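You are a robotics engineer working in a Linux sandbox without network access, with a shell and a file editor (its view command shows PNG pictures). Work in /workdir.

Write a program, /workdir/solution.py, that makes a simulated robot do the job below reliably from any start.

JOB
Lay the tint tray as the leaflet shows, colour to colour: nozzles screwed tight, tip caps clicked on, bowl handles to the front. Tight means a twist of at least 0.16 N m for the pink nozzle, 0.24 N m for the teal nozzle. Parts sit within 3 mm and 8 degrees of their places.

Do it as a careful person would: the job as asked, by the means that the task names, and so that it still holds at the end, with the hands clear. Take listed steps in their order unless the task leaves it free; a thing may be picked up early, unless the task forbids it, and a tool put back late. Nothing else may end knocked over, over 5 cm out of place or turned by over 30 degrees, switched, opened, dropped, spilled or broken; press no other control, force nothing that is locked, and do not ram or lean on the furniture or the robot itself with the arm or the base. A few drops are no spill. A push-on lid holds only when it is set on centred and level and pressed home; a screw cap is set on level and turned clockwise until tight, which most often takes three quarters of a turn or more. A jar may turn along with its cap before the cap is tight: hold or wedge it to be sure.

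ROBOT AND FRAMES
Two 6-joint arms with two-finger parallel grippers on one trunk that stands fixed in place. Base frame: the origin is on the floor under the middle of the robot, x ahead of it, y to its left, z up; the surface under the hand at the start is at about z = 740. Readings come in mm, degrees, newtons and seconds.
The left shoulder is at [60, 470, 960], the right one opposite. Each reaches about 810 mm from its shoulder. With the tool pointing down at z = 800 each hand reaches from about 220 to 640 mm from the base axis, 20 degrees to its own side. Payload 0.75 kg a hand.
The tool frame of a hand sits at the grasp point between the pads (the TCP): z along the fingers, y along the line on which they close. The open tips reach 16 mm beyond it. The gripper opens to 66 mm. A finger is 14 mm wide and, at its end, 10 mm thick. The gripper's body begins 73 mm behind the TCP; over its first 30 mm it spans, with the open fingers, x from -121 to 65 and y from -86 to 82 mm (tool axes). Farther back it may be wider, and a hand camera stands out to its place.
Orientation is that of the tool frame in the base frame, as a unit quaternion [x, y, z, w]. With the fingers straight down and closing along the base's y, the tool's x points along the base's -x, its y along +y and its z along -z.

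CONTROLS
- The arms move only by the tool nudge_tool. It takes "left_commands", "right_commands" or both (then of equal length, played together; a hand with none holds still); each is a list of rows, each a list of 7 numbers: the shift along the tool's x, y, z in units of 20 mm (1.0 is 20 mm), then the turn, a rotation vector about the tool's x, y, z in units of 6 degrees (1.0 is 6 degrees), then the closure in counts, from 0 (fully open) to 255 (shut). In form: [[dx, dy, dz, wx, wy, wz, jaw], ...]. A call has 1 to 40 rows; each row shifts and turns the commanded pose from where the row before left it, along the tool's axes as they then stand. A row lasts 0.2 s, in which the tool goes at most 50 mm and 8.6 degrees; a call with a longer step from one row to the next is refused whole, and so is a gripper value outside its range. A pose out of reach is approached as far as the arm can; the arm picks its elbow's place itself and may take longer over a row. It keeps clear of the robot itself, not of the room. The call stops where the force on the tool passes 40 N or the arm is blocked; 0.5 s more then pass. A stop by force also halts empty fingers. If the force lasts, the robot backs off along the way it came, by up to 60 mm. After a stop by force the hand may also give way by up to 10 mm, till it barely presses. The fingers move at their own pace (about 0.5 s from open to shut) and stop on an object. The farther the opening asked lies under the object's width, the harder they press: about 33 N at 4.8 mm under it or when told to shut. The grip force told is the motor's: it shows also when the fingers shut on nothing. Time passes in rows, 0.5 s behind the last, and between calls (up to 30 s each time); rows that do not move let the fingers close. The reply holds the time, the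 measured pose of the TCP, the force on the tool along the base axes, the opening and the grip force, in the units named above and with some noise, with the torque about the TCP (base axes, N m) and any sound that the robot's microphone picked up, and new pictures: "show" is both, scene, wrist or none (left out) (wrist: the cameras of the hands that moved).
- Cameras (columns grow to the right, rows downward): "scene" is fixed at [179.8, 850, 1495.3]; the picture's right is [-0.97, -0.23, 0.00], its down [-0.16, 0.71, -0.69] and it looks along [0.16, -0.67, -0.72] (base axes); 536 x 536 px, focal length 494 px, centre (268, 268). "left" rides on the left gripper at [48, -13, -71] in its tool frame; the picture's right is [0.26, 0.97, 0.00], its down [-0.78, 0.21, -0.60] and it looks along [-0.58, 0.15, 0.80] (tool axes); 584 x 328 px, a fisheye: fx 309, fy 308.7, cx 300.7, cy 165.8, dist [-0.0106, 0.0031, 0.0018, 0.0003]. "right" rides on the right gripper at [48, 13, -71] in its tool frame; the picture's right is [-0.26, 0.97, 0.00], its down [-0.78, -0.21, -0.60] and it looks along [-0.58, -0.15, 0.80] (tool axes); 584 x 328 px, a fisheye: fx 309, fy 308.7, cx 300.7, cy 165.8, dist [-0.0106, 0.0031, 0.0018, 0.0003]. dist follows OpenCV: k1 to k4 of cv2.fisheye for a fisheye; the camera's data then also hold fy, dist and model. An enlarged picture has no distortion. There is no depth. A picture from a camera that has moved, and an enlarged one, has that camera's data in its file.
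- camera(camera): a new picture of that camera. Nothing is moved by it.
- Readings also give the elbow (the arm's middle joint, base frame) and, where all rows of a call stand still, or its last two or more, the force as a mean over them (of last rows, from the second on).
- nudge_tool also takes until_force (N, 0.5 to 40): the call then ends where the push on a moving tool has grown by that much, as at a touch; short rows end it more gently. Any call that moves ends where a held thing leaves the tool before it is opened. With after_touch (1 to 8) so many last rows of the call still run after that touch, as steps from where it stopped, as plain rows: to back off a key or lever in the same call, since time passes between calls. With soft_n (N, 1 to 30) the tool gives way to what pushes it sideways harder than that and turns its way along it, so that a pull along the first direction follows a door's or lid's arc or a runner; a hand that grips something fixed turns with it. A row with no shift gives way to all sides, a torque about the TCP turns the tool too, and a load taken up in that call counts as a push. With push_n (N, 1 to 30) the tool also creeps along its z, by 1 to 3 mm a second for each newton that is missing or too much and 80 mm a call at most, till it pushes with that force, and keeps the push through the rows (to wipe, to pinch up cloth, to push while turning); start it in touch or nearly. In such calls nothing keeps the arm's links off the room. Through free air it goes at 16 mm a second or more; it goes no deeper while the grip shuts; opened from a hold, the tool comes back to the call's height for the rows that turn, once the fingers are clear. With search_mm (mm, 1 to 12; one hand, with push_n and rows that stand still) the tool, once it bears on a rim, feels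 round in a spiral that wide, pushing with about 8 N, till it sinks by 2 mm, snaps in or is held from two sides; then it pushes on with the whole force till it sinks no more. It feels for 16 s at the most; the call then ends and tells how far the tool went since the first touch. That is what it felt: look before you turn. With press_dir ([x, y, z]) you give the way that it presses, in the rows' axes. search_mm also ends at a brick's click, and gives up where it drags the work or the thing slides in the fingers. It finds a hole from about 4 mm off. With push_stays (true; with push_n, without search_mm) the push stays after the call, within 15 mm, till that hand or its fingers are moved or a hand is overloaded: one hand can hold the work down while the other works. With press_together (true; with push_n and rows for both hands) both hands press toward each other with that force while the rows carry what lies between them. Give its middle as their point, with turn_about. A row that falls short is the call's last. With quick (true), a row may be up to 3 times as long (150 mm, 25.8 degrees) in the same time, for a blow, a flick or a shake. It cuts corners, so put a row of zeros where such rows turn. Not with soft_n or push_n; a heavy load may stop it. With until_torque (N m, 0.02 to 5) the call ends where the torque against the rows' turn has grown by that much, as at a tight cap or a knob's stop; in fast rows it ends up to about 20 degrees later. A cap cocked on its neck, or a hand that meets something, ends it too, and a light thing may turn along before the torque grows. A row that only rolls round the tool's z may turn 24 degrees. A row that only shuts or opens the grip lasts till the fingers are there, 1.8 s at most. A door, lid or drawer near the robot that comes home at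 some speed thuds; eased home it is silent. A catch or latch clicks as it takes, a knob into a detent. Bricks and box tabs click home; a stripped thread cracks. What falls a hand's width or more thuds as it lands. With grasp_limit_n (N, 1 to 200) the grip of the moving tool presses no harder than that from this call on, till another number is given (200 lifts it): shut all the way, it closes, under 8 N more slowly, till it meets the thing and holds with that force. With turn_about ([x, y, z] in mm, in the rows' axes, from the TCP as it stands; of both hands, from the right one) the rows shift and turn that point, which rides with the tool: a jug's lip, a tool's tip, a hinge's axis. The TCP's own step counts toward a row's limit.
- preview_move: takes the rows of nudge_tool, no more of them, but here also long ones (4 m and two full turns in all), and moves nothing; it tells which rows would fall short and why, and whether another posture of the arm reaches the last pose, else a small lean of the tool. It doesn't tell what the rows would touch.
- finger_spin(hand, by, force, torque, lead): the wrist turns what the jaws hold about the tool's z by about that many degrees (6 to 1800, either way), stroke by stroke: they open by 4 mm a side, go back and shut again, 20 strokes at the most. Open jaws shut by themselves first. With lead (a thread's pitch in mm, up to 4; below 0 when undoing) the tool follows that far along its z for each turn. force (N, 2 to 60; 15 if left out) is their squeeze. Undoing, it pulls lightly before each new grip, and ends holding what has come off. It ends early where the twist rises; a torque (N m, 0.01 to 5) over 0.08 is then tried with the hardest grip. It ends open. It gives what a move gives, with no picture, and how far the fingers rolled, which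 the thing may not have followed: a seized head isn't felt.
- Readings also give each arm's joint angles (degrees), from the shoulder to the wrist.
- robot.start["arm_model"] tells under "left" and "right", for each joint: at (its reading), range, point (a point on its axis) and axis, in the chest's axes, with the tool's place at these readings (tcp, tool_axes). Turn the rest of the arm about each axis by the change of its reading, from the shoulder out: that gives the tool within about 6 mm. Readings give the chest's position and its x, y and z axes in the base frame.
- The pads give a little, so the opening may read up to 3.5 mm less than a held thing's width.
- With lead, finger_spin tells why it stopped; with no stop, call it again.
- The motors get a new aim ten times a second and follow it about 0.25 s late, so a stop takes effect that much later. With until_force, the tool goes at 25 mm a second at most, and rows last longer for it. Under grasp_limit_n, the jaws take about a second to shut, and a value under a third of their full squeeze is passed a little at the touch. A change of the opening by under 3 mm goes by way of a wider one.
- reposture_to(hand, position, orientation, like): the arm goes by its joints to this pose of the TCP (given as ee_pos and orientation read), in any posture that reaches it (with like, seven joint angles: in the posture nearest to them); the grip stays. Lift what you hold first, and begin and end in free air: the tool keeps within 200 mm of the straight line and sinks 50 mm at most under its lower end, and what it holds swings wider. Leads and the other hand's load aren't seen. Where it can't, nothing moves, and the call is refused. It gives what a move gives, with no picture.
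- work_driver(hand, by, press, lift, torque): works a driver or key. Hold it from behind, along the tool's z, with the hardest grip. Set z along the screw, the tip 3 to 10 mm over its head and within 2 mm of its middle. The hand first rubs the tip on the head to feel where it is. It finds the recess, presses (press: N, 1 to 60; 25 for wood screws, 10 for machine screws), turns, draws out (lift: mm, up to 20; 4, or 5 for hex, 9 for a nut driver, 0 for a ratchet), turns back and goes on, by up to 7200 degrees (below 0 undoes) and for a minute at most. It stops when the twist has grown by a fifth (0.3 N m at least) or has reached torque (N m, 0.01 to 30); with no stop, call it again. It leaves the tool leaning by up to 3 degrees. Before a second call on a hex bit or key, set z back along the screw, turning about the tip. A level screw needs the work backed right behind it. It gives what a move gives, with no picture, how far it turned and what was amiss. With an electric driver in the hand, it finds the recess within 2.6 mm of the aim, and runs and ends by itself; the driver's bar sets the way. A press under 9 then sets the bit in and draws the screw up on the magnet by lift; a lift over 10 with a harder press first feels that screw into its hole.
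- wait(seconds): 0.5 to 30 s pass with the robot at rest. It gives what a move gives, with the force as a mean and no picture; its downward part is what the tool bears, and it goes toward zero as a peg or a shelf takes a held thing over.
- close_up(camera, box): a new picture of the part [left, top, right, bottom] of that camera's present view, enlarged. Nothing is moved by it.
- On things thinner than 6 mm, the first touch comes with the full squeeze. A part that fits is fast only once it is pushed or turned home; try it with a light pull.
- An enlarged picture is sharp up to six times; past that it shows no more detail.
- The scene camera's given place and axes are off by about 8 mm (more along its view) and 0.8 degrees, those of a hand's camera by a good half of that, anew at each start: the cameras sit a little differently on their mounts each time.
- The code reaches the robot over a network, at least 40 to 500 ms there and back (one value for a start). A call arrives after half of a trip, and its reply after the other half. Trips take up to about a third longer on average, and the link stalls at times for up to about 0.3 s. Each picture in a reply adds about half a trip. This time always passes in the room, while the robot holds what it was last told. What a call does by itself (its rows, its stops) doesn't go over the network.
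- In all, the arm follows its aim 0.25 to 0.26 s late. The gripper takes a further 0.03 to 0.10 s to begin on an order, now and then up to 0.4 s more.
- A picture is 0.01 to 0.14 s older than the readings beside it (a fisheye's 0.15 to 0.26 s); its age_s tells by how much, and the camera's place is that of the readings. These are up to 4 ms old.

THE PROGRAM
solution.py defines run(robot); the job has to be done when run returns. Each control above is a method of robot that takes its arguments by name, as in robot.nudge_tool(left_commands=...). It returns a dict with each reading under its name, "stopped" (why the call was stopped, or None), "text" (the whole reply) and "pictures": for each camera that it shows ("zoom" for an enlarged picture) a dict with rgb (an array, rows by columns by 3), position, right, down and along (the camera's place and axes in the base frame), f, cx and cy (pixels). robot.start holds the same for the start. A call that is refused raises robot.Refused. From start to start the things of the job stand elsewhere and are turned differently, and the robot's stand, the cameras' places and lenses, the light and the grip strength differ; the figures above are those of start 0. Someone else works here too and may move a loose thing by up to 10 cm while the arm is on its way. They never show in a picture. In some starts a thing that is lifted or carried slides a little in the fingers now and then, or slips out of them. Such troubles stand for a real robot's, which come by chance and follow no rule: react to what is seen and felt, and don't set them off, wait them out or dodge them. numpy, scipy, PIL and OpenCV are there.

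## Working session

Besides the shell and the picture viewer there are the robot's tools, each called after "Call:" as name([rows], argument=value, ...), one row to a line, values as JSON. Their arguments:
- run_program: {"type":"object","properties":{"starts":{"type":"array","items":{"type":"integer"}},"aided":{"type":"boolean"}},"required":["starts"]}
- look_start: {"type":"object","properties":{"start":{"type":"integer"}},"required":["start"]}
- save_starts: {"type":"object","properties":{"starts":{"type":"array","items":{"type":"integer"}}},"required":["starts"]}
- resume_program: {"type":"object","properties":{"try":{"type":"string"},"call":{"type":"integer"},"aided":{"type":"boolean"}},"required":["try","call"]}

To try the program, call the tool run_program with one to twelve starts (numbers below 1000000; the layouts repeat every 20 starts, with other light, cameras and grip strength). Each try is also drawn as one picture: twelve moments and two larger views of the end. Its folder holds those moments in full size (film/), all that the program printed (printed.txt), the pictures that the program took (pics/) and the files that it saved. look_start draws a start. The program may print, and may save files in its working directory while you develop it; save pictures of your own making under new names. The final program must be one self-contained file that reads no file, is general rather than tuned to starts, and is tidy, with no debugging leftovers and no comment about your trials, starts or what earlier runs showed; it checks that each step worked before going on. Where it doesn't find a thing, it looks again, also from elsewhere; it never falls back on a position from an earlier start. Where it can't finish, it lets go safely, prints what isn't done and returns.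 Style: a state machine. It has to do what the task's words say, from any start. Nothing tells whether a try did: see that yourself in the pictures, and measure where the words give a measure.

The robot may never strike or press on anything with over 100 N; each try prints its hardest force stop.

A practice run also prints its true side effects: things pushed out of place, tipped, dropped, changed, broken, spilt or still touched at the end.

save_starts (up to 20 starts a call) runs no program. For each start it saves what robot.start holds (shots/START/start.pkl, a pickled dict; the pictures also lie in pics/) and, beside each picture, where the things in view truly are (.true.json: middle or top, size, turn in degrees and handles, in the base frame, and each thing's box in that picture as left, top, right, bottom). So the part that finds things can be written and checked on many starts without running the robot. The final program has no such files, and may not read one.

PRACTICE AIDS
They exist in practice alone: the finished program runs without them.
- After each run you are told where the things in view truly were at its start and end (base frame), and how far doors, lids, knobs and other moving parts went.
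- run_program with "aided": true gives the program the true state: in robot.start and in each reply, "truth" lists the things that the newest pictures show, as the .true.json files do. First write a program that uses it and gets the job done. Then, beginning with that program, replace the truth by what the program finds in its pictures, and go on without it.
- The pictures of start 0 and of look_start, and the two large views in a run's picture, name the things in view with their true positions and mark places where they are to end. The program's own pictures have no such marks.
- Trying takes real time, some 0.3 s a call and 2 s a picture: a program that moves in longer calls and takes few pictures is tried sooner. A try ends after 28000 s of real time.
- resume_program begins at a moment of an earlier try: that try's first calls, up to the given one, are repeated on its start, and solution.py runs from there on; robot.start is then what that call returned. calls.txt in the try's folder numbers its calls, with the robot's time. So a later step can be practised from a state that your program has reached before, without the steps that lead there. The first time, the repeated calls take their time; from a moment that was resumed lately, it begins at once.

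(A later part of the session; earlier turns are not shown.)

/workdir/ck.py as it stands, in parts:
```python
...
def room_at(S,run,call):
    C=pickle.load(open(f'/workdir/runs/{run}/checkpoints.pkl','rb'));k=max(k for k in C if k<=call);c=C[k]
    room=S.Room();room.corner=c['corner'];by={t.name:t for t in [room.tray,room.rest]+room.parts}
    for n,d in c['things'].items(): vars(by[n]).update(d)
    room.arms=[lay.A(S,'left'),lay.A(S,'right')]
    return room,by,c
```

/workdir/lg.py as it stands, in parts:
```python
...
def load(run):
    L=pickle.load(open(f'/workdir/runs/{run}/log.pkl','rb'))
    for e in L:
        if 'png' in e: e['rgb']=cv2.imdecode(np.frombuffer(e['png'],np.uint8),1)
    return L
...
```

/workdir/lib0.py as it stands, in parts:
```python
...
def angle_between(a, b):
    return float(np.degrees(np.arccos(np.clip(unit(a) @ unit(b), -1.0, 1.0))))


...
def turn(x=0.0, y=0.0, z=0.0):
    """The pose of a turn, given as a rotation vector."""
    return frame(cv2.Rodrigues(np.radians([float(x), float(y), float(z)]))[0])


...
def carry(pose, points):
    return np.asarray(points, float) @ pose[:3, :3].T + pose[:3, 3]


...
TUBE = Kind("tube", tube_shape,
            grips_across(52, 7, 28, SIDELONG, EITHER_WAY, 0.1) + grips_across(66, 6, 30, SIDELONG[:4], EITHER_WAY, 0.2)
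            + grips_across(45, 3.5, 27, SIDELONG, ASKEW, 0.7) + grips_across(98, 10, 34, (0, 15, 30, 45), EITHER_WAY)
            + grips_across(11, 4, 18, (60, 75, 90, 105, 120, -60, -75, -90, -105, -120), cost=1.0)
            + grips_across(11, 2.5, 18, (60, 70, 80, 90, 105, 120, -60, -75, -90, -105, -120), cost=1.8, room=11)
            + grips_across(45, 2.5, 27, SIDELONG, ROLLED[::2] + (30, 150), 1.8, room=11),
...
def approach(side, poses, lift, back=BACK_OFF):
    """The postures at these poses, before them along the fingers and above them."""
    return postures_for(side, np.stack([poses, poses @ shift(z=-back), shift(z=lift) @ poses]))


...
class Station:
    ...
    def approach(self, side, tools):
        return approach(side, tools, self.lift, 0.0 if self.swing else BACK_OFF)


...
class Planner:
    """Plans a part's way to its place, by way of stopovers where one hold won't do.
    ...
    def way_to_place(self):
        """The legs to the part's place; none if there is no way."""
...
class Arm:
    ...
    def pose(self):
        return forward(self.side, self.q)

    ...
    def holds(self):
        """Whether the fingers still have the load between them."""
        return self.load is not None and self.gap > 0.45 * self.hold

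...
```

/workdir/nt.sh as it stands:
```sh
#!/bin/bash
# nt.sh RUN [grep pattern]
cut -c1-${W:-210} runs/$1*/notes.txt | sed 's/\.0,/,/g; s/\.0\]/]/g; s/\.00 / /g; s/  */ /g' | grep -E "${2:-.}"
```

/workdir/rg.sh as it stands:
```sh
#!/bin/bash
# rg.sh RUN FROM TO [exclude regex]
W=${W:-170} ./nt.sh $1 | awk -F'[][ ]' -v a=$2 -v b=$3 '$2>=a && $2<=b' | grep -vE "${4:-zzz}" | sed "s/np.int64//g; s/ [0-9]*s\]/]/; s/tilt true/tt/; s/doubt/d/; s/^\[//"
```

View /workdir/pics/t.png

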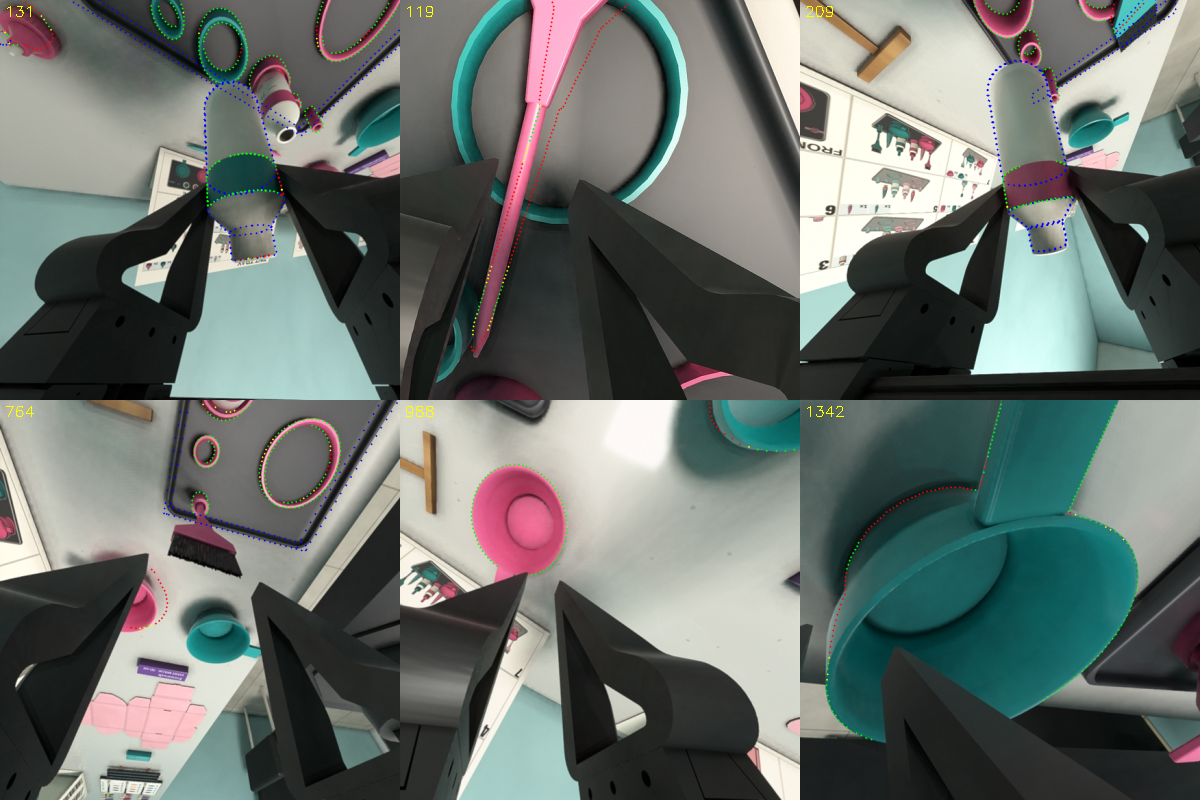

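```bash
cd /workdir; export OMP_NUM_THREADS=1 OPENBLAS_NUM_THREADS=1; cat p4.py p1.py lay.py; ./rg.sh 035_start40 1 98 'cand|weak|  find| find '
```

```text
import sys,numpy as np,lib0 as S,dbg,ck,lay
def explain(room,p):
    for arm in room.arms:
        res=[];near=[]
        for gi,g in enumerate(p.kind.grips):
            for a in g.angles:
                tool=p.pose@S.turn(z=a)@g.pose
                if tool[2,2]>.1 or abs(tool[2,1])>.65: continue
                Q=S.approach(arm.side,tool,32)
                if np.isnan(Q).any(): continue
                m=np.minimum(Q-S.JOINT_LOW,S.JOINT_HIGH-Q).min(axis=0)
                w=min(dbg.why(S,room,arm,q,round(g.opening),[p]) for q in Q)
                (res if m.min()>0 else near).append((round(float(w[0]),1),w[1],gi,a,'j%d %.0f'%(m.argmin(),m.min())))
        print('  ',arm.side,len(res),*sorted(res)[::-1][:3],'\n      beyond',len(near),*sorted([n for n in near if n[0]>-3],key=lambda n:-float(n[4].split()[1]))[:3])
if __name__=='__main__':
  for run,call,name in zip(*[iter(sys.argv[1:])]*3):
    room,by,c=ck.room_at(S,run,int(call));p=by[name];st=int(run.split('start')[1])%20
    print('==',run,name,p.centre().round(),p.pose[:3,2].round(2),'corner',room.corner.round(),lay.corner(lay.truths(st)),'tray',room.tray.pose[:2,3].round());explain(room,p)
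import sys,time,os,numpy as np,lib0 as S
from lay import *
import dbg
WHY=os.environ.get('WHY','').split(',');ONLY=os.environ.get('ONLY')
def show(room,p,l):
    m=S.carry(S.invert(room.tray.pose)@l.end.pose,p.middle)
    return '%s%d%s'%(l.arm.side[0],p.kind.grips.index(l.grip),'' if 0 else '>s' if l.end.socketed else '>%d,%d,%d'%tuple(m))
def put(p,l): p.pose=l.end.pose@S.turn(z=l.spin);p.seated=l.end.socketed
for st in map(int,sys.argv[1:]):
    room=build(S,st);t=time.time();out=[]
    for p in room.parts:
        if p.kind is S.BRUSH and (not ONLY or 'brush' in ONLY):
            for l in S.plan_ahead(room,p):
                out.append('[%s %s %.0f]'%(p.name[0],show(room,p,l),l.cost));put(p,l)
    for kind in S.LEAFLET:
        todo=[p for p in room.parts if p.kind is kind];skip=ONLY and kind.name not in ONLY;skip or out.append('|'+kind.name[:3])
        while todo:
            p=todo[0] if skip else S.best_first(room,todo);todo.remove(p)
            if p.name in WHY: print(p.name,'here',p.centre().round());dbg.station(S,room,p,p.pose);os.environ.get('GOAL') and dbg.station(S,room,p,room.seat_of(p),range(p.kind.spin,360,p.kind.period),True)
            if not skip:
                P=S.Planner(room,p);w=P.way_to_place()
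                c='%.1f'%w[0].cost if w else 'FAIL(%d,%d)'%tuple(np.isfinite(P.costs[:2]).sum(axis=(1,2)))
                out.append(p.name[0]+':'+c+('('+' '.join(show(room,p,l) for l in w)+')' if len(w)>1 else ''))
            p.pose=room.seat_of(p)@S.turn(z=p.kind.spin);p.seated=p.done=True
    print(st,*out,'%.0fs'%(time.time()-t),flush=True)
import json,glob,numpy as np
def truths(s):
    seen={}
    for f in glob.glob(f'/workdir/shots/{s}/**/*.true.json',recursive=True):
        d=json.load(open(f)); d=d['things'] if isinstance(d,dict) and 'things' in d else d
        for t in d: seen[t['name']]=t
    return seen
NAMES={'bottle':'banded bottle','tube':'tint tube','brush':'colour brush','bowl':'colour bowl','nozzle':'nozzle','tip cap':'tip cap'}
def tname(p): return p.name[:5]+NAMES[p.kind.name]
def tpose(S,n,t):
    c=np.array(t['centre'],float)
    if 'tube' in n: return S.shift(*c)@S.turn(z=t['yaw']-90)@S.turn(y=95)@S.shift(z=-60)
    if 'colour brush' in n: return S.shift(c[0],c[1],753.5)@S.turn(z=t['yaw']+(90 if 'pink' in n else -90))@S.turn(y=90)@S.shift(z=-95)
    if 'bowl' in n: return S.shift(c[0],c[1],740)@S.turn(z=t['yaw'])@S.shift(x=-14.5)
    if 'tray' in n or 'rest' in n: return S.shift(c[0],c[1],740)@S.turn(z=t['yaw']+90)
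    return S.shift(c[0],c[1],740)
def corner(T):
    tr=T["tint tray"]["centre"]
    if tr[1]==145: return np.array([230.,-270.])
    for n,t in T.items():
        if 'purple' in n: return np.array(t['centre'][:2])-[200.,860.]
    return np.array([180.+50*np.round((tr[0]-322)/50),np.round((tr[1]-5)/50)*50-370])
class A:
    def __init__(s,S,side): s.side=side;s.home=s.q=S.posture(side,S.HOMES[side]);s.load=None
def build(S,st):
    T=truths(st);room=S.Room();room.tray.pose=tpose(S,'tray',T['tint tray']);room.corner=corner(T);room.arms=[A(S,'left'),A(S,'right')]
    if 'brush rest' in T: room.rest.pose=tpose(S,'rest',T['brush rest'])
    for p in room.parts:
        if tname(p) in T: p.pose=tpose(S,tname(p),T[tname(p)])
    return room
19] calibrated left 7 [-1.16 0.25 -0.09 -3.08 2.69 0.81] err [-10.6 0.92 0. ] tt 0 mine 0.0
25] corner 20 [ 171.4 -168.08]
38] calibrated right 6 [-0.03 -0.02 -0.15 -1.08 1.89 0.99] err [-8.27 3.16 0. ] tt 0 mine 0.0
40] scene (179, np.float64(0.608843537414966), array([ 12.74, 7.2 , -10.6 , 0.02, 0.39, -0.23]))
61] STATE choose None
61] STATE plan pink brush
61] STATE choose pink brush
61] STATE plan teal brush
61] STATE choose teal brush
61] STATE plan teal bottle
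61] PLAN teal bottle [('left', 2, (135), 2, 'F')]
61] STATE pick teal bottle
63] fit pink bottle OK n [28] sup 1 moved [-0.44 1.16 -0.39] 0.1deg d 1.7 err [-7.58 4.73 -0.2 ] tt 0 mine 0.1
63] fit teal bottle OK n [43] sup 1 moved [-0.92 0.05 -0.39] 0.2deg d 1.3 err [-7.08 3.98 -0.42] tt 0 mine 0.3
63] fit pink nozzle OK n [10] sup 0.77 moved [-0.3 0.04 -0.01] 0.0deg d 1.2 err [-7.61 4.06 -0.12] tt 0 mine 0.1
63] fit teal nozzle OK n [36] sup 0.97 moved [-0.73 0.49 -0.62] 0.1deg d 1.3 err [-7.37 3.53 -0.6 ] tt 0 mine 0.1
63] fit teal brush OK n [34] sup 1 moved [-0.1 -1.52 -0.06] 0.2deg d 2.3 err [-7.71 4.4 -0.2 ] tt 90 mine 90.4
65] fit teal bottle OK n [136] sup 0.99 moved [-0.24 -0.19 -0.39] 0.5deg d 0.4 err [-7.32 3.78 -0.81] tt 0 mine 0.2
71] fit teal bottle OK n [96] sup 0.79 moved [-0.15 -0.24 0.05] 0.4deg d 0.7 err [-7.48 3.54 -0.76] tt 0 mine 0.2
76] miss [ 0.58 0.24 -0.33] 10
77] gap 42.00
81] fit teal bottle OK n [108] sup 0.92 moved [-0.28 0.26 -9.77] 2.4deg d 0.6 err [-7.81 3.95 0.67] tt 1 mine 1.7
81] STATE place teal bottle
82] text: stopped in row 11 (left hand): the force on the tool passed its limit at 40 N (the readings are from after the stop); the commanded pose is now the mea
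84] text: stopped in row 5 (left hand): the force on the tool passed its limit at 40 N (the readings are from after the stop); the commanded pose is now the meas
86] text: stopped in row 3 (left hand): the force on the tool passed its limit at 40 N (the readings are from after the stop); the commanded pose is now the meas
88] text: stopped in row 4 (left hand): the force on the tool passed its limit at 40 N (the readings are from after the stop); the commanded pose is now the meas
89] TROUBLE the left arm was stopped: stopped in row 4 (left hand): the force on the tool passed its limit at 40 N (the readings are from after the stop); the comma
89] STATE recover teal bottle
97] fit tray OK n [58 30 80] sup 0.81 moved [ 0.42 0.25 -0.14] 0.2deg d 1.5 err [-7.85 3.41 -0.14] tt 0 mine 0.2
97] fit pink bottle OK n [ 0 25 2] sup 1 moved [-0.26 0.24 -0.06] 0.0deg d 2.4 err [-7.84 4.97 -0.27] tt 0 mine 0.1
97] fit pink nozzle OK n [ 7 18 0] sup 0.48 moved [ 0.21 0.17 -0.02] 0.0deg d 1.9 err [-7.4 4.23 -0.14] tt 0 mine 0.1
97] fit teal nozzle OK n [33 0 11] sup 0.98 moved [0.02 0.32 0.06] 0.1deg d 2.0 err [-7.36 3.85 -0.53] tt 0 mine 0.2
97] fit pink tip cap OK n [16 16 0] sup 1 moved [-0.29 0.76 -0.16] 0.1deg d 1.9 err [-6.82 3.84 -0.01] tt 0 mine 0.1
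97] fit teal tip cap OK n [11 0 0] sup 1 moved [ 0.3 -0.07 -0.03] 0.0deg d 2.4 err [-6.1 3.32 -0. ] tt 0 mine 0.1
97] fit pink brush OK n [44 0 29] sup 0.70 moved [ 0.81 -0.57 0.01] 0.3deg d 2.7 err [-8.34 2.33 -0.15] tt 90 mine 90.0
97] fit teal brush OK n [48 48 0] sup 0.63 moved [0.49 1.32 0.06] 0.0deg d 2.7 err [-7.23 5.72 -0.14] tt 90 mine 90.5
97] seated? pink nozzle 0 0.00
97] STATE choose teal bottle
97] STATE plan teal bottle
97] PLAN teal bottle [('left', 27, (0), 4.1, 'F')]
97] STATE place teal bottle
```

```bash
cd /workdir; export OMP_NUM_THREADS=1 OPENBLAS_NUM_THREADS=1; cat lg.py ck.py dbg.py; python - <<'E'
import lib0 as S,numpy as np
from lg import *
np.set_printoptions(precision=1,suppress=True,linewidth=200)
L=load('035_start40')
for e in L:
    if e['tag']=='call' and 76<=e['n']<=101 and e['name']!='close_up':
        r=e['reply'];print(e['n'],e['name'][:6],r['left_ee_pos'],r['left_contact_force'],r['left_joint angles'],r['left_finger_gap'],str(r['stopped'])[:18])
E
python p4.py 035_start40 1077 'pink tube' 035_start49 621 'pink tube'
```

```text
import pickle,cv2,numpy as np,sys
def load(run):
    L=pickle.load(open(f'/workdir/runs/{run}/log.pkl','rb'))
    for e in L:
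        if 'png' in e: e['rgb']=cv2.imdecode(np.frombuffer(e['png'],np.uint8),1)
    return L
def mont(ims,out,n=3,size=None,labels=None):
    ims=[i if size is None else cv2.resize(i,(size,int(size*i.shape[0]/i.shape[1])),interpolation=cv2.INTER_AREA) for i in ims]
    h=max(i.shape[0] for i in ims);w=max(i.shape[1] for i in ims)
    M=np.zeros((h*((len(ims)+n-1)//n),w*n,3),np.uint8)
    for k,i in enumerate(ims):
        i=i.copy()
        if labels: cv2.putText(i,str(labels[k]),(4,16),0,0.5,(255,255,0),1)
        M[k//n*h:k//n*h+i.shape[0],k%n*w:k%n*w+i.shape[1]]=i
    cv2.imwrite(out,M[...,::-1])
def toview(e,S):
    p=e['pose'];v=S.View(dict(rgb=e['rgb'],position=p[:3,3],right=p[:3,0],down=p[:3,1],along=p[:3,2],f=e['f'],cx=e['c'][0],cy=e['c'][1]))
    return v
def rectify(v,o,ex,ey,xr,yr,s,grid=10):
    X,Y=np.meshgrid(np.arange(xr[0],xr[1],1/s)+.5/s,np.arange(yr[1],yr[0],-1/s)-.5/s)
    P=np.array(o,float)+X[...,None]*np.array(ex)+Y[...,None]*np.array(ey)
    p=(v.project(P)-.5).astype(np.float32);im=cv2.remap(v.rgb,p[...,0],p[...,1],cv2.INTER_CUBIC)
    if grid:
        ov=im.copy()
        for x in range(int(np.ceil(xr[0]/grid))*grid,int(xr[1]),grid):
            c=int((x-xr[0])*s);cv2.line(ov,(c,0),(c,im.shape[0]),(0,0,255),1);cv2.putText(im,str(x),(c+2,im.shape[0]-4),0,.35,(0,0,255),1);cv2.putText(ov,str(x),(c+2,im.shape[0]-4),0,.35,(0,0,255),1)
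        for y in range(int(np.ceil(yr[0]/grid))*grid,int(yr[1]),grid):
            c=int((yr[1]-y)*s);cv2.line(ov,(0,c),(im.shape[1],c),(0,0,255),1);cv2.putText(im,str(y),(2,c-2),0,.35,(0,0,255),1);cv2.putText(ov,str(y),(2,c-2),0,.35,(0,0,255),1)
        im=cv2.addWeighted(im,.65,ov,.35,0)
    return im
def overlay(S,v,pose,pieces,im=None,others=(),edges=True):
    im=v.rgb.copy() if im is None else im
    for p in S.patches(v,pose,pieces):
        if p.piece.colour==0:
            for q in p.border(8)[1]: cv2.circle(im,tuple(np.floor(np.clip(q,-1e4,1e4)).astype(int)),1,(0,0,255),-1)
    pt,sp,n,c=S.outline(v,pose,pieces,others)
    if len(sp):
        off,good=S.find_edges(v,sp,n,c,3)
        for q,o,g in zip(sp,off,good): cv2.circle(im,tuple(np.floor(q).astype(int)),1,(0,255,0) if g and abs(o)<1.6 else (255,255,0) if g else (255,0,0),-1)
    return im
def fullview(e,S):
    if e['side']=='scene': return toview(e,S)
    v=toview(e,S);d=e['state']['arms'][e['side']];P=S.forward(e['side'],d['angles']+d['offset'])
    v.fingers=S.patches(v,P,S.hand_shape(e['side'],d['gap'])[:2],1.5*v.scale_at(P[:3,3]));v.n=e['n'];return v
import pickle,numpy as np,lay
def room_at(S,run,call):
    C=pickle.load(open(f'/workdir/runs/{run}/checkpoints.pkl','rb'));k=max(k for k in C if k<=call);c=C[k]
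    room=S.Room();room.corner=c['corner'];by={t.name:t for t in [room.tray,room.rest]+room.parts}
    for n,d in c['things'].items(): vars(by[n]).update(d)
    room.arms=[lay.A(S,'left'),lay.A(S,'right')]
    return room,by,c
import numpy as np,collections
HN=['fingA','fingB','rail','wrist','cam','bracket'];BN=['platform','table','shelf','shelftop','leaflet','trayfloor']
def why(S,room,arm,q,gap,without,alone=True):
    pose,c=S.arm_balls(arm.side,q);r=S.BALL_RADII;out=[]
    boxes=room.boxes()
    def bd(P,k):
        b=np.abs(S.carry(boxes[k][0],P))-boxes[k][1];return np.linalg.norm(np.maximum(b,0),axis=1)+np.minimum(b.max(1),0)
    for n,pc,m in zip(HN,S.hand_shape(arm.side,gap),[0,0,4,4,4,4]):
        P=S.carry(pose,np.r_[pc.skin(24),pc.points])
        for k in range(len(boxes)): out.append((bd(P,k).min()-m,n+'-'+BN[k]))
        for t in room.things():
            if t not in without and t.grip is None: out.append((pc.distance(S.carry(S.invert(pose),t.points())).min()-m,n+'-'+t.name))
    for k in range(len(boxes)): out.append(((bd(c,k)-r).min(),'link-'+BN[k]))
    sp=room.space(arm,without,alone)
    out.append((sp.clearance(q,gap)+.01,'other'))
    return min(out)
def station(S,room,part,pose,spins=(0,),socketed=False):
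    lift=(part.kind.sink if socketed else 10)+22
    wo=[part]+([room.base_of(part)] if part.kind in(S.NOZZLE,S.CAP) and socketed else [])
    for arm in room.arms:
        for gi,g in enumerate(part.kind.grips):
            res=[]
            for a in sorted({(a+s)%360 for a in g.angles for s in spins}):
                tool=pose@S.turn(z=a)@g.pose;Q=[S.posture(arm.side,t) for t in(tool,tool@S.shift(z=-45),S.shift(z=lift)@tool)]
                if any(q is None for q in Q): continue
                w=min(why(S,room,arm,q,round(g.opening),wo) for q in Q);res.append((round(w[0],1),w[1],a))
            if res: print('   ',arm.side,gi,round(S.angle_between(g.pose[:3,2],-S.UP)),len(res),[(float(a),b,c) for a,b,c in sorted(res)[::-1][:2]])
76 nudge_ [555.7, -1.2, 825.6] [-18.4, 16.4, 2.7] [43.4, 56.9, 0.0, 49.1, 0.9, 40.0, 3.4] 60.0 None
77 nudge_ [556.0, -0.9, 825.6] [-23.5, 20.8, 2.5] [43.3, 57.0, 0.0, 48.9, 1.2, 40.2, 3.0] 42.0 None
78 nudge_ [557.2, -2.1, 837.3] [18.3, -17.4, -5.6] [43.2, 56.9, 0.0, 46.6, 1.4, 43.0, 2.8] 41.1 None
79 nudge_ [557.3, -2.0, 844.8] [12.2, -12.5, -7.4] [43.2, 56.2, 0.0, 46.6, 1.4, 43.6, 2.8] 41.1 None
80 nudge_ [556.3, -2.2, 857.8] [18.2, -16.1, -6.6] [43.3, 54.9, 0.0, 46.6, 1.3, 44.6, 3.1] 41.1 None
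82 nudge_ [549.3, 0.2, 970.7] [-26.6, 24.5, -8.8] [43.7, 51.1, 0.0, 32.1, 0.3, 63.6, 4.7] 41.1 stopped in row 11 
83 repost [549.8, -0.2, 966.9] [21.6, -20.0, 5.9] [43.7, 51.7, 0.0, 31.5, 0.4, 63.8, 4.7] 41.1 None
84 nudge_ [548.5, 0.8, 972.1] [-25.9, 23.6, -8.0] [44.0, 50.5, 0.0, 32.9, -0.6, 63.2, 6.5] 41.1 stopped in row 5 (
85 repost [548.5, 0.9, 972.8] [-6.7, 6.1, -4.9] [44.0, 50.7, 0.0, 32.5, -0.5, 63.5, 6.4] 41.1 None
86 nudge_ [546.5, 2.4, 971.2] [-26.7, 24.7, -8.1] [44.1, 49.4, 0.0, 35.2, -0.9, 62.1, 7.3] 41.1 stopped in row 3 (
87 repost [546.7, 2.3, 967.1] [21.8, -20.5, 5.7] [44.1, 49.8, 0.0, 35.2, -0.9, 62.1, 7.3] 41.1 None
88 nudge_ [543.9, 6.3, 971.2] [-23.0, 23.6, -6.9] [44.4, 47.7, 0.0, 38.3, -2.3, 60.9, 10.4] 41.1 stopped in row 4 (
89 repost [544.8, 6.0, 970.2] [19.1, -18.1, 5.2] [44.3, 48.3, 0.0, 37.3, -2.2, 61.5, 10.2] 41.1 None
90 nudge_ [544.9, 5.9, 970.1] [16.5, -16.8, 6.4] [44.3, 48.3, 0.0, 37.4, -2.2, 61.4, 10.2] 41.1 None
91 nudge_ [544.3, 6.6, 970.2] [-15.7, 15.0, -8.7] [44.3, 48.2, 0.0, 37.5, -2.2, 61.7, 10.2] 41.1 None
92 nudge_ [382.8, 32.3, 980.4] [14.0, -17.5, -0.5] [54.5, 31.5, 0.0, 60.1, -2.7, 77.9, 34.9] 41.1 None
94 nudge_ [442.7, 127.3, 983.1] [18.5, -15.3, 3.9] [39.5, 23.3, 0.0, 73.4, 6.5, 71.2, -21.2] 41.1 None
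96 nudge_ [546.8, 165.5, 985.6] [-32.0, 16.3, -10.8] [27.7, 45.9, 0.0, 33.8, 12.6, 94.2, -71.0] 41.1 None
98 nudge_ [392.7, 159.2, 963.6] [20.8, -13.1, -0.9] [32.5, 31.1, 0.0, 68.4, 25.0, 97.2, -130.5] 41.1 None
100 nudge_ [392.9, 158.5, 885.1] [3.8, -3.0, 6.3] [32.5, 35.3, 0.0, 76.6, 24.9, 85.3, -135.7] 41.1 None
== 035_start40 pink tube [216. -68. 751.] [-0.04 -1.   -0.08] corner [ 171. -168.] [ 180. -170.] tray [323. 201.]
   left 108 (2.3, 'fingA-table', 52, 135, 'j1 1') (2.1, 'fingB-table', 48, 315, 'j1 13') (2.1, 'fingA-table', 53, 135, 'j1 15') 
      beyond 27 (-0.4, 'fingB-table', 36, 315, 'j1 -2') (2.3, 'fingB-table', 47, 315, 'j1 -2')
   right 145 (-12.6, 'rail-platform', 52, 150, 'j1 24') (-12.9, 'rail-platform', 47, 330, 'j1 25') (-13.1, 'rail-platform', 48, 330, 'j1 16') 
      beyond 52
== 035_start49 pink tube [230. -50. 750.] [ 0.14 -0.99 -0.08] corner [ 189. -166.] [ 180. -170.] tray [336. 193.]
   left 95 (1.9, 'fingA-table', 52, 135, 'j1 12') (1.8, 'fingB-table', 47, 315, 'j1 10') (1.6, 'fingB-table', 48, 315, 'j1 20') 
      beyond 25 (1.1, 'fingB-table', 46, 315, 'j1 -6')
   right 130 (-1.9, 'link-shelf', 41, 135, 'j1 10') (-2.3, 'link-shelf', 52, 135, 'j1 10') (-2.6, 'link-shelf', 36, 315, 'j1 11') 
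      beyond 32
```

```bash
cd /workdir; export OMP_NUM_THREADS=1 OPENBLAS_NUM_THREADS=1; ./nt.sh 035_start40 'PLAN.*tube'; ./nt.sh 035_start49 'PLAN.*tube'; cat > q2.py <<'E'
import sys,time,numpy as np,lib0 as S,ck,lay,dbg
S.note=print
for run,call in (('035_start40',1077),('035_start49',621)):
    room,by,c=ck.room_at(S,run,call);p=by['pink tube']
    t=time.time();P=S.Planner(room,p);w=P.way_to_place()
    fin=np.isfinite(P.costs).any(axis=2)
    print(run,len(w),len(P.stations),'%.0fs'%(time.time()-t))
    for i in (0,1): print(' station',i,sorted({(P.holds[h][0].side[0],p.kind.grips.index(P.holds[h][1])) for h in np.flatnonzero(fin[i])}))
    for i,st in enumerate(P.stations[2:],2):
        a,b=(fin[i]&fin[0]).sum(),(fin[i]&fin[1]).sum()
        if a: print('   ',i,st.socketed,st.local[:3,3].round(),a,b)
E
python q2.py | head -70; python - <<'E'
import lib0 as S,numpy as np
for i,g in enumerate(S.TUBE.grips): print(i,round(S.angle_between(g.pose[:3,2],-S.UP))*(1 if g.pose[0,2]>=0 else -1),round(float(S.carry(g.pose,[4,0,0])[2])),end=' | ')
E
```

```text
[910 1540s] PLAN teal tube [('left', 37, np.int64(15), 9.1, array([-68., 28., 33.])), ('left', 13, np.int64(0), 5.1, array([66., 92., 7.])), ('left', 30, np.int64(180), 1.5, 'F')]
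[946 1631s] PLAN teal tube [('left', 68, np.int64(0), 9.2, array([ 88., -225., 16.])), ('left', 18, np.int64(0), 6.1, array([66., 92., 7.])), ('left', 30, np.int64(180), 1.5, 'F')]
[965 1705s] PLAN teal tube [('left', 68, np.int64(0), 8.9, array([185., 40., 16.])), ('left', 15, np.int64(0), 6.2, array([66., 92., 7.])), ('left', 30, np.int64(180), 1.5, 'F')]
[988 1768s] PLAN teal tube [('left', 62, np.int64(170), 8.6, array([66., 92., 7.])), ('left', 30, np.int64(180), 1.5, 'F')]
[1032 1848s] PLAN teal tube [('left', 30, np.int64(0), 1.5, 'F')]
[1077 1918s] PLAN pink tube []
[1084 1955s] PLAN pink tube []
[485 826s] PLAN teal tube [('left', 42, np.int64(180), 8.8, array([-53., 22., 33.])), ('left', 0, np.int64(0), 4.6, array([66., 92., 7.])), ('left', 30, np.int64(180), 1.5, 'F')]
[529 914s] PLAN teal tube [('left', 0, np.int64(0), 5.1, array([66., 92., 7.])), ('left', 30, np.int64(180), 1.5, 'F')]
[576 981s] PLAN teal tube [('left', 30, np.int64(0), 1.5, 'F')]
[621 1042s] PLAN pink tube []
[628 1074s] PLAN pink tube []
035_start40 0 447 3s
 station 0 [('l', 37), ('l', 41), ('l', 42), ('l', 48), ('l', 49), ('l', 52), ('l', 53)]
 station 1 [('l', 0), ('l', 1), ('l', 2), ('l', 13), ('l', 14), ('l', 15), ('l', 17), ('l', 18), ('l', 19), ('l', 30), ('l', 31), ('l', 32), ('l', 33), ('l', 55), ('l', 56), ('l', 57)]
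035_start49 0 462 3s
 station 0 [('l', 36), ('l', 41), ('l', 47), ('l', 48), ('l', 52)]
 station 1 [('l', 0), ('l', 1), ('l', 2), ('l', 13), ('l', 14), ('l', 15), ('l', 17), ('l', 18), ('l', 19), ('l', 30), ('l', 31), ('l', 32), ('l', 33), ('l', 55), ('l', 56), ('l', 57)]
0 55 57 | 1 65 56 | 2 75 54 | 3 90 52 | 4 105 50 | 5 120 47 | 6 135 45 | 7 -60 57 | 8 -75 54 | 9 -90 52 | 10 -105 50 | 11 -120 47 | 12 -135 45 | 13 55 72 | 14 65 70 | 15 75 69 | 16 90 66 | 17 55 52 | 18 65 50 | 19 75 48 | 20 90 45 | 21 105 42 | 22 120 38 | 23 135 36 | 24 -60 52 | 25 -75 48 | 26 -90 45 | 27 -105 42 | 28 -120 38 | 29 -135 36 | 30 0 104 | 31 15 104 | 32 30 104 | 33 45 103 | 34 60 17 | 35 75 14 | 36 90 11 | 37 105 8 | 38 120 5 | 39 -60 17 | 40 -75 14 | 41 -90 11 | 42 -105 8 | 43 -120 5 | 44 60 18 | 45 70 16 | 46 80 13 | 47 90 11 | 48 105 7 | 49 120 4 | 50 -60 18 | 51 -75 15 | 52 -90 11 | 53 -105 7 | 54 -120 4 | 55 55 53 | 56 65 51 | 57 75 49 | 58 90 45 | 59 105 41 | 60 120 38 | 61 135 35 | 62 -60 52 | 63 -75 49 | 64 -90 45 | 65 -105 41 | 66 -120 38 | 67 -135 35 | 
```

```bash
cd /workdir; export OMP_NUM_THREADS=1 OPENBLAS_NUM_THREADS=1; cat > q2.py <<'E'
import sys,time,numpy as np,lib0 as S,ck,lay,dbg
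S.note=print
for run,call in (('035_start40',1077),('035_start49',621)):
    room,by,c=ck.room_at(S,run,call);p=by['pink tube'];print(p.pose.round(2))
    P=S.Planner(room,p)
    for h,t in np.argwhere(np.isfinite(P.costs[0])): print((P.holds[h][0].side[0],p.kind.grips.index(P.holds[h][1]),P.holds[h][2]+int(P.twins[t]),round(float(P.costs[0,h,t]),1)),end=' ')
    print()
    for arm in room.arms:
      for gi,g in enumerate(p.kind.grips):
        for a in g.angles:
            tool=p.pose@S.turn(z=a)@g.pose
            if tool[2,2]>.1 or abs(tool[2,1])>.55: continue
            Q=S.approach(arm.side,tool,32)
            if np.isnan(Q).any(): continue
            m=np.minimum(Q-S.JOINT_LOW,S.JOINT_HIGH-Q).min(axis=0)
            w=min(dbg.why(S,room,arm,q,round(g.opening),[p]) for q in Q)
            if w[0]>-7 and m.min()>-5: print('  ',arm.side[0],gi,a,round(w[0],1),w[1],'j%d %.0f'%(m.argmin(),m.min()),end=';')
    print()
E
python q2.py | cut -c1-2500
```

```text
[[ 1.8000e-01  9.8000e-01 -4.0000e-02  2.1796e+02]
 [ 8.0000e-02 -5.0000e-02 -1.0000e+00 -8.7100e+00]
 [-9.8000e-01  1.7000e-01 -8.0000e-02  7.5571e+02]
 [ 0.0000e+00  0.0000e+00  0.0000e+00  1.0000e+00]]
('l', 37, 315, 4.6) ('l', 41, 135, 5.7) ('l', 42, 135, 4.6) ('l', 48, 315, 2.0) ('l', 49, 315, 4.9) ('l', 52, 135, 3.2) ('l', 53, 135, 2.0) 

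[[ 1.8000e-01  9.7000e-01  1.4000e-01  2.2194e+02]
 [ 1.1000e-01  1.2000e-01 -9.9000e-01  9.3800e+00]
 [-9.8000e-01  2.0000e-01 -8.0000e-02  7.5492e+02]
 [ 0.0000e+00  0.0000e+00  0.0000e+00  1.0000e+00]]
('l', 36, 315, 4.6) ('l', 41, 135, 4.6) ('l', 47, 315, 2.0) ('l', 48, 315, 2.1) ('l', 52, 135, 2.0) 
   l 40 150 -6.1 rail-platform j1 0;   l 46 330 -6.5 rail-platform j1 7;   l 51 150 -5.6 rail-platform j1 0;   l 64 150 -5.9 rail-platform j5 8;   l 64 150 -5.9 rail-platform j5 8;   r 35 330 -5.7 rail-platform j1 26;   r 40 150 -6.1 rail-platform j1 25;   r 45 330 -6.1 link-shelf j1 27;   r 46 330 -6.5 rail-platform j1 24;   r 51 150 -5.6 rail-platform j1 25;   r 64 150 -5.9 rail-platform j1 24;   r 64 150 -5.9 rail-platform j1 24;
```

```bash
cd /workdir; export OMP_NUM_THREADS=1 OPENBLAS_NUM_THREADS=1; ./rg.sh 035_start40 332 700 'cand|weak|  find| find |fit tray|STATE|miss|pushed' | grep -vE 'fit (pink|teal brush|teal tube|teal tip|teal bowl)' | cut -c1-150
```

```text
332] screwed 2 0.30
332] PLAN teal nozzle [('left', 4, (120), 3.4, 'F')]
334] fit teal nozzle OK n [29] sup 1 moved [ 0.31 -1.92 -0.04] 0.1deg d 1.2 err [-7.91 1.82 -0.67] tt 0 mine 0.4
336] fit teal nozzle DENIED n [0] sup 0 moved [0. 0. 0.] 0.0deg d 4.4 err [-90.91 12.82 -0.67] tt 0 mine 0.4
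336] TROUBLE the teal nozzle is not where it was
344] fit teal nozzle DENIED n [0 0 0] sup 0 moved [0. 0. 0.] 0.0deg d 4.4 err [-90.91 12.82 -0.67] tt 0 mine 0.4
344] SWEEPS pink brush 87 13.27
344] SWEEPS teal brush 87 9.69
344] PLAN teal nozzle [('left', 32, (165), 9.7, array([ 60., 140., 7.])), ('left', 33, (0), 6.1, array([-15., 21., 4.]))]
362] gap 5.80
372] tie 277 0.99 [ 0.87 1.41 0. 0. -0. 0.21]
372] cross [86 86] [ 98 100] foot moved [0.84 0.72 0.05] hand off [-0.6 -0.29 -0.48] d 1.43 err [-9.2 4.2 -0.43] tt 1 mine 0.5 err [-9.23 4.22 -0.
378] tie 276 0.99 [ 0.64 1.5 0. 0. -0. 0.24]
378] cross [86 85] [ 96 105] foot moved [-0.15 0.13 0.16] hand off [-0.63 -0.33 -0.62] d 1.46 err [-8.42 4.59 -0.01] tt 0 mine 0.7 err [-8.87 4.38 
400] HOP 0 0 height 0.03
402] tie 258 0.97 [ 0.63 1.5 0. 0. -0. 0.24]
402] cross [59 70] [70 88] foot moved [1.03 0.51 0.54] hand off [-0.77 0.2 -0.12] d 1.67 err [-8.7 3.53 -0.75] tt 0 mine 0.6 err [-8.41 3.32 -0.21
410] placed teal brush False 61.34
410] SWEEPS pink brush 88 13.60
410] SWEEPS teal brush 88 6.12
410] PLAN teal nozzle [('left', 33, (0), 6.1, array([-15., 21., 4.]))]
424] gap 39.00
432] fit teal nozzle OK n [29] sup 1 moved [-0.48 0.57 -0.14] 0.0deg d 1.4 err [-3.17 2.89 -0.23] tt 0 mine 0.0
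444] fit teal nozzle OK n [49] sup 0.98 moved [-0.84 -0.61 0.25] 0.1deg d 1.5 err [-4.01 2.29 0.02] tt 0 mine 0.1
456] text: taken
456] swept 0 tail [ 546.6 -143.14 744.42] teal nozzle [539, -121, 765] yaw -64.0 tilt 0 | teal colour brush [475, -120, 793] yaw 160.0 tilt 58
461] text: taken
461] swept 15 tail [ 551.85 -127.27 743.17] teal nozzle [543, -107, 765] yaw -61.0 tilt 0 | teal colour brush [479, -109, 792] yaw 162.0 tilt 58
466] text: taken
466] swept 30 tail [ 557.78 -111.69 744.72] teal nozzle [548, -92, 765] yaw -58.0 tilt 0 | teal colour brush [484, -97, 793] yaw 165.0 tilt 58
473] text: taken
473] swept 45 tail [561.65 -96.27 743.91] teal nozzle [551, -78, 765] yaw -55.0 tilt 0 | teal colour brush [487, -86, 793] yaw 168.0 tilt 58
481] text: taken
481] swept 60 tail [565.05 -78.92 742.79] teal nozzle [553, -62, 765] yaw -54.0 tilt 0 | teal colour brush [490, -73, 792] yaw 170.0 tilt 58
486] text: taken
486] swept 75 tail [566.44 -64.78 742.98] teal nozzle [555, -48, 765] yaw -55.0 tilt 0 | teal colour brush [492, -62, 793] yaw 174.0 tilt 58
491] text: taken
491] swept 90 tail [569.76 -50.19 745.19] teal nozzle [556, -34, 765] yaw -49.0 tilt 0 | teal colour brush [494, -51, 794] yaw 176.0 tilt 58
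496] text: taken
496] swept 105 tail [570.45 -34.92 744.93] teal nozzle [556, -20, 765] yaw -45.0 tilt 0 | teal colour brush [495, -39, 794] yaw 178.0 tilt 58
501] text: taken
501] swept 120 tail [569.79 -15.62 742.79] teal nozzle [556, -2, 765] yaw -43.0 tilt 0 | teal colour brush [495, -24, 792] yaw -179.0 tilt 58
505] text: taken
505] swept 135 tail [569.93 -2.39 743.33] teal nozzle [555, 10, 765] yaw -39.0 tilt 0 | teal colour brush [495, -14, 793] yaw -176.0 tilt 58
509] text: taken
509] swept 125 tail [570.73 -14.64 745.38] teal nozzle [555, 11, 765] yaw -39.0 tilt 0 | teal colour brush [496, -23, 795] yaw -177.0 tilt 58
515] PLAN teal brush [('left', 59, (0), 7.7, array([ 60., 140., 7.])), ('left', 13, (0), 5.9, array([-10., 23., 22.]))]
521] tie 283 0.98 [-0.6 -1.04 0. -0. 0. -0.06]
521] cross [116 80] [161 97] foot moved [-1.85 -1.24 0.36] hand off [-1.51 0.01 0.99] d 1.49 err [-7.73 6.04 -1.77] tt 0 mine 0.7 err [-8.8 4.9
527] tie 277 0.98 [-0.33 -0.72 0. -0. 0. -0.05]
527] cross [115 82] [159 101] foot moved [-1.74 -5.41 2.3 ] hand off [-1.54 0.18 0.77] d 1.49 err [-6.48 7.68 -3.76] tt 0 mine 1.2 err [-7.88 4.3
546] HOP 0 0 height -2.11
548] tie 258 0.97 [-0.28 -0.69 0. -0. 0. -0.06]
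548] cross [84 60] [113 81] foot moved [-0.9 -0.28 -0.35] hand off [-1.22 0.05 0.9 ] d 1.70 err [-8.14 4.82 -1.1 ] tt 1 mine 0.7 err [-8.78 4.53
555] placed teal brush False 44.85
555] PLAN teal brush [('left', 13, (0), 5.7, array([-10., 23., 22.]))]
568] gap 5.30
591] HOP 0 0 height 0.99
598] placed teal brush False 16.61
598] PLAN teal nozzle [('left', 3, (120), 3, 'F')]
600] fit teal nozzle OK n [25] sup 0.96 moved [-1.94 -0.21 -0.31] 0.1deg d 1.2 err [-7.3 3.28 -0.5 ] tt 0 mine 0.1
602] fit teal nozzle OK n [79] sup 0.93 moved [-0.74 -0.31 -0.77] 0.2deg d 0.8 err [-8.05 2.96 -1.27] tt 0 mine 0.3
608] fit teal nozzle OK n [52] sup 0.69 moved [ 0.12 -0.68 0.05] 0.0deg d 0.7 err [-7.93 2.28 -1.22] tt 0 mine 0.3
614] gap 30.00
619] fit teal nozzle OK n [49] sup 0.67 moved [ 0.52 -0.11 0.46] 0.3deg d 0.3 err [-7.93 2.86 -1.02] tt 0 mine 0.0
621] fit teal nozzle OK n [32] sup 0.86 moved [-0.04 -0.02 0.04] 0.1deg d 0.4 err [-7.95 3.62 -0.01] tt 0 mine 0.2
622] fit teal nozzle OK n [66] sup 0.84 moved [-0.04 0.03 -0.04] 0.2deg d 0.3 err [-8.18 3.76 -0.95] tt 0 mine 0.2
623] fit teal bottle OK n [69] sup 0.99 moved [-0.2 0.27 -0.02] 0.2deg d 0.4 err [-7.76 4.29 -0.13] tt 0 mine 0.2
626] fit teal nozzle OK n [60] sup 0.81 moved [-0.01 -0.04 -0.05] 0.1deg d 0.3 err [-8.59 3.94 -0.78] tt 1 mine 0.3
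626] fit teal bottle OK n [69] sup 1 moved [ 0.04 0.4 -0.15] 0.3deg d 0.4 err [-7.72 4.69 -0.28] tt 0 mine 0.5
639] HOP 0 0 height 13.19
642] fit teal nozzle OK n [54] sup 0.79 moved [-0.04 0. 0.02] 0.1deg d 0.3 err [-8.55 4.08 -0.16] tt 1 mine 0.8
642] fit teal bottle OK n [62] sup 1 moved [-0.76 -0.61 0.17] 0.2deg d 0.5 err [-8.48 4.08 -0.11] tt 0 mine 0.3
656] HOP 1 0 height 12.90
659] fit teal nozzle OK n [58] sup 0.79 moved [ 0. 0. -0.03] 0.1deg d 0.3 err [-7.91 3.89 -0.26] tt 0 mine 0.6
659] fit teal bottle OK n [63] sup 1 moved [-0.12 -0.63 0.09] 0.1deg d 0.5 err [-8.6 3.45 -0.02] tt 0 mine 0.3
671] HOP -1 0 height 12.78
674] fit teal nozzle OK n [57] sup 0.80 moved [-0.01 -0.03 -0.01] 0.0deg d 0.3 err [-7.91 4.54 -0.56] tt 0 mine 0.4
674] fit teal bottle OK n [61] sup 1 moved [ 0.61 -0.18 0.01] 0.2deg d 0.5 err [-7.99 4.27 -0.01] tt 0 mine 0.4
684] HOP 0 1 height 12.73
687] fit teal nozzle OK n [60] sup 0.80 moved [-0.04 -0.02 0.01] 0.0deg d 0.3 err [-7.9 3.81 -0.47] tt 1 mine 0.4
687] fit teal bottle OK n [61] sup 1 moved [-0.24 0.1 0.07] 0.1deg d 0.5 err [-8.24 4.37 0.07] tt 0 mine 0.5
```

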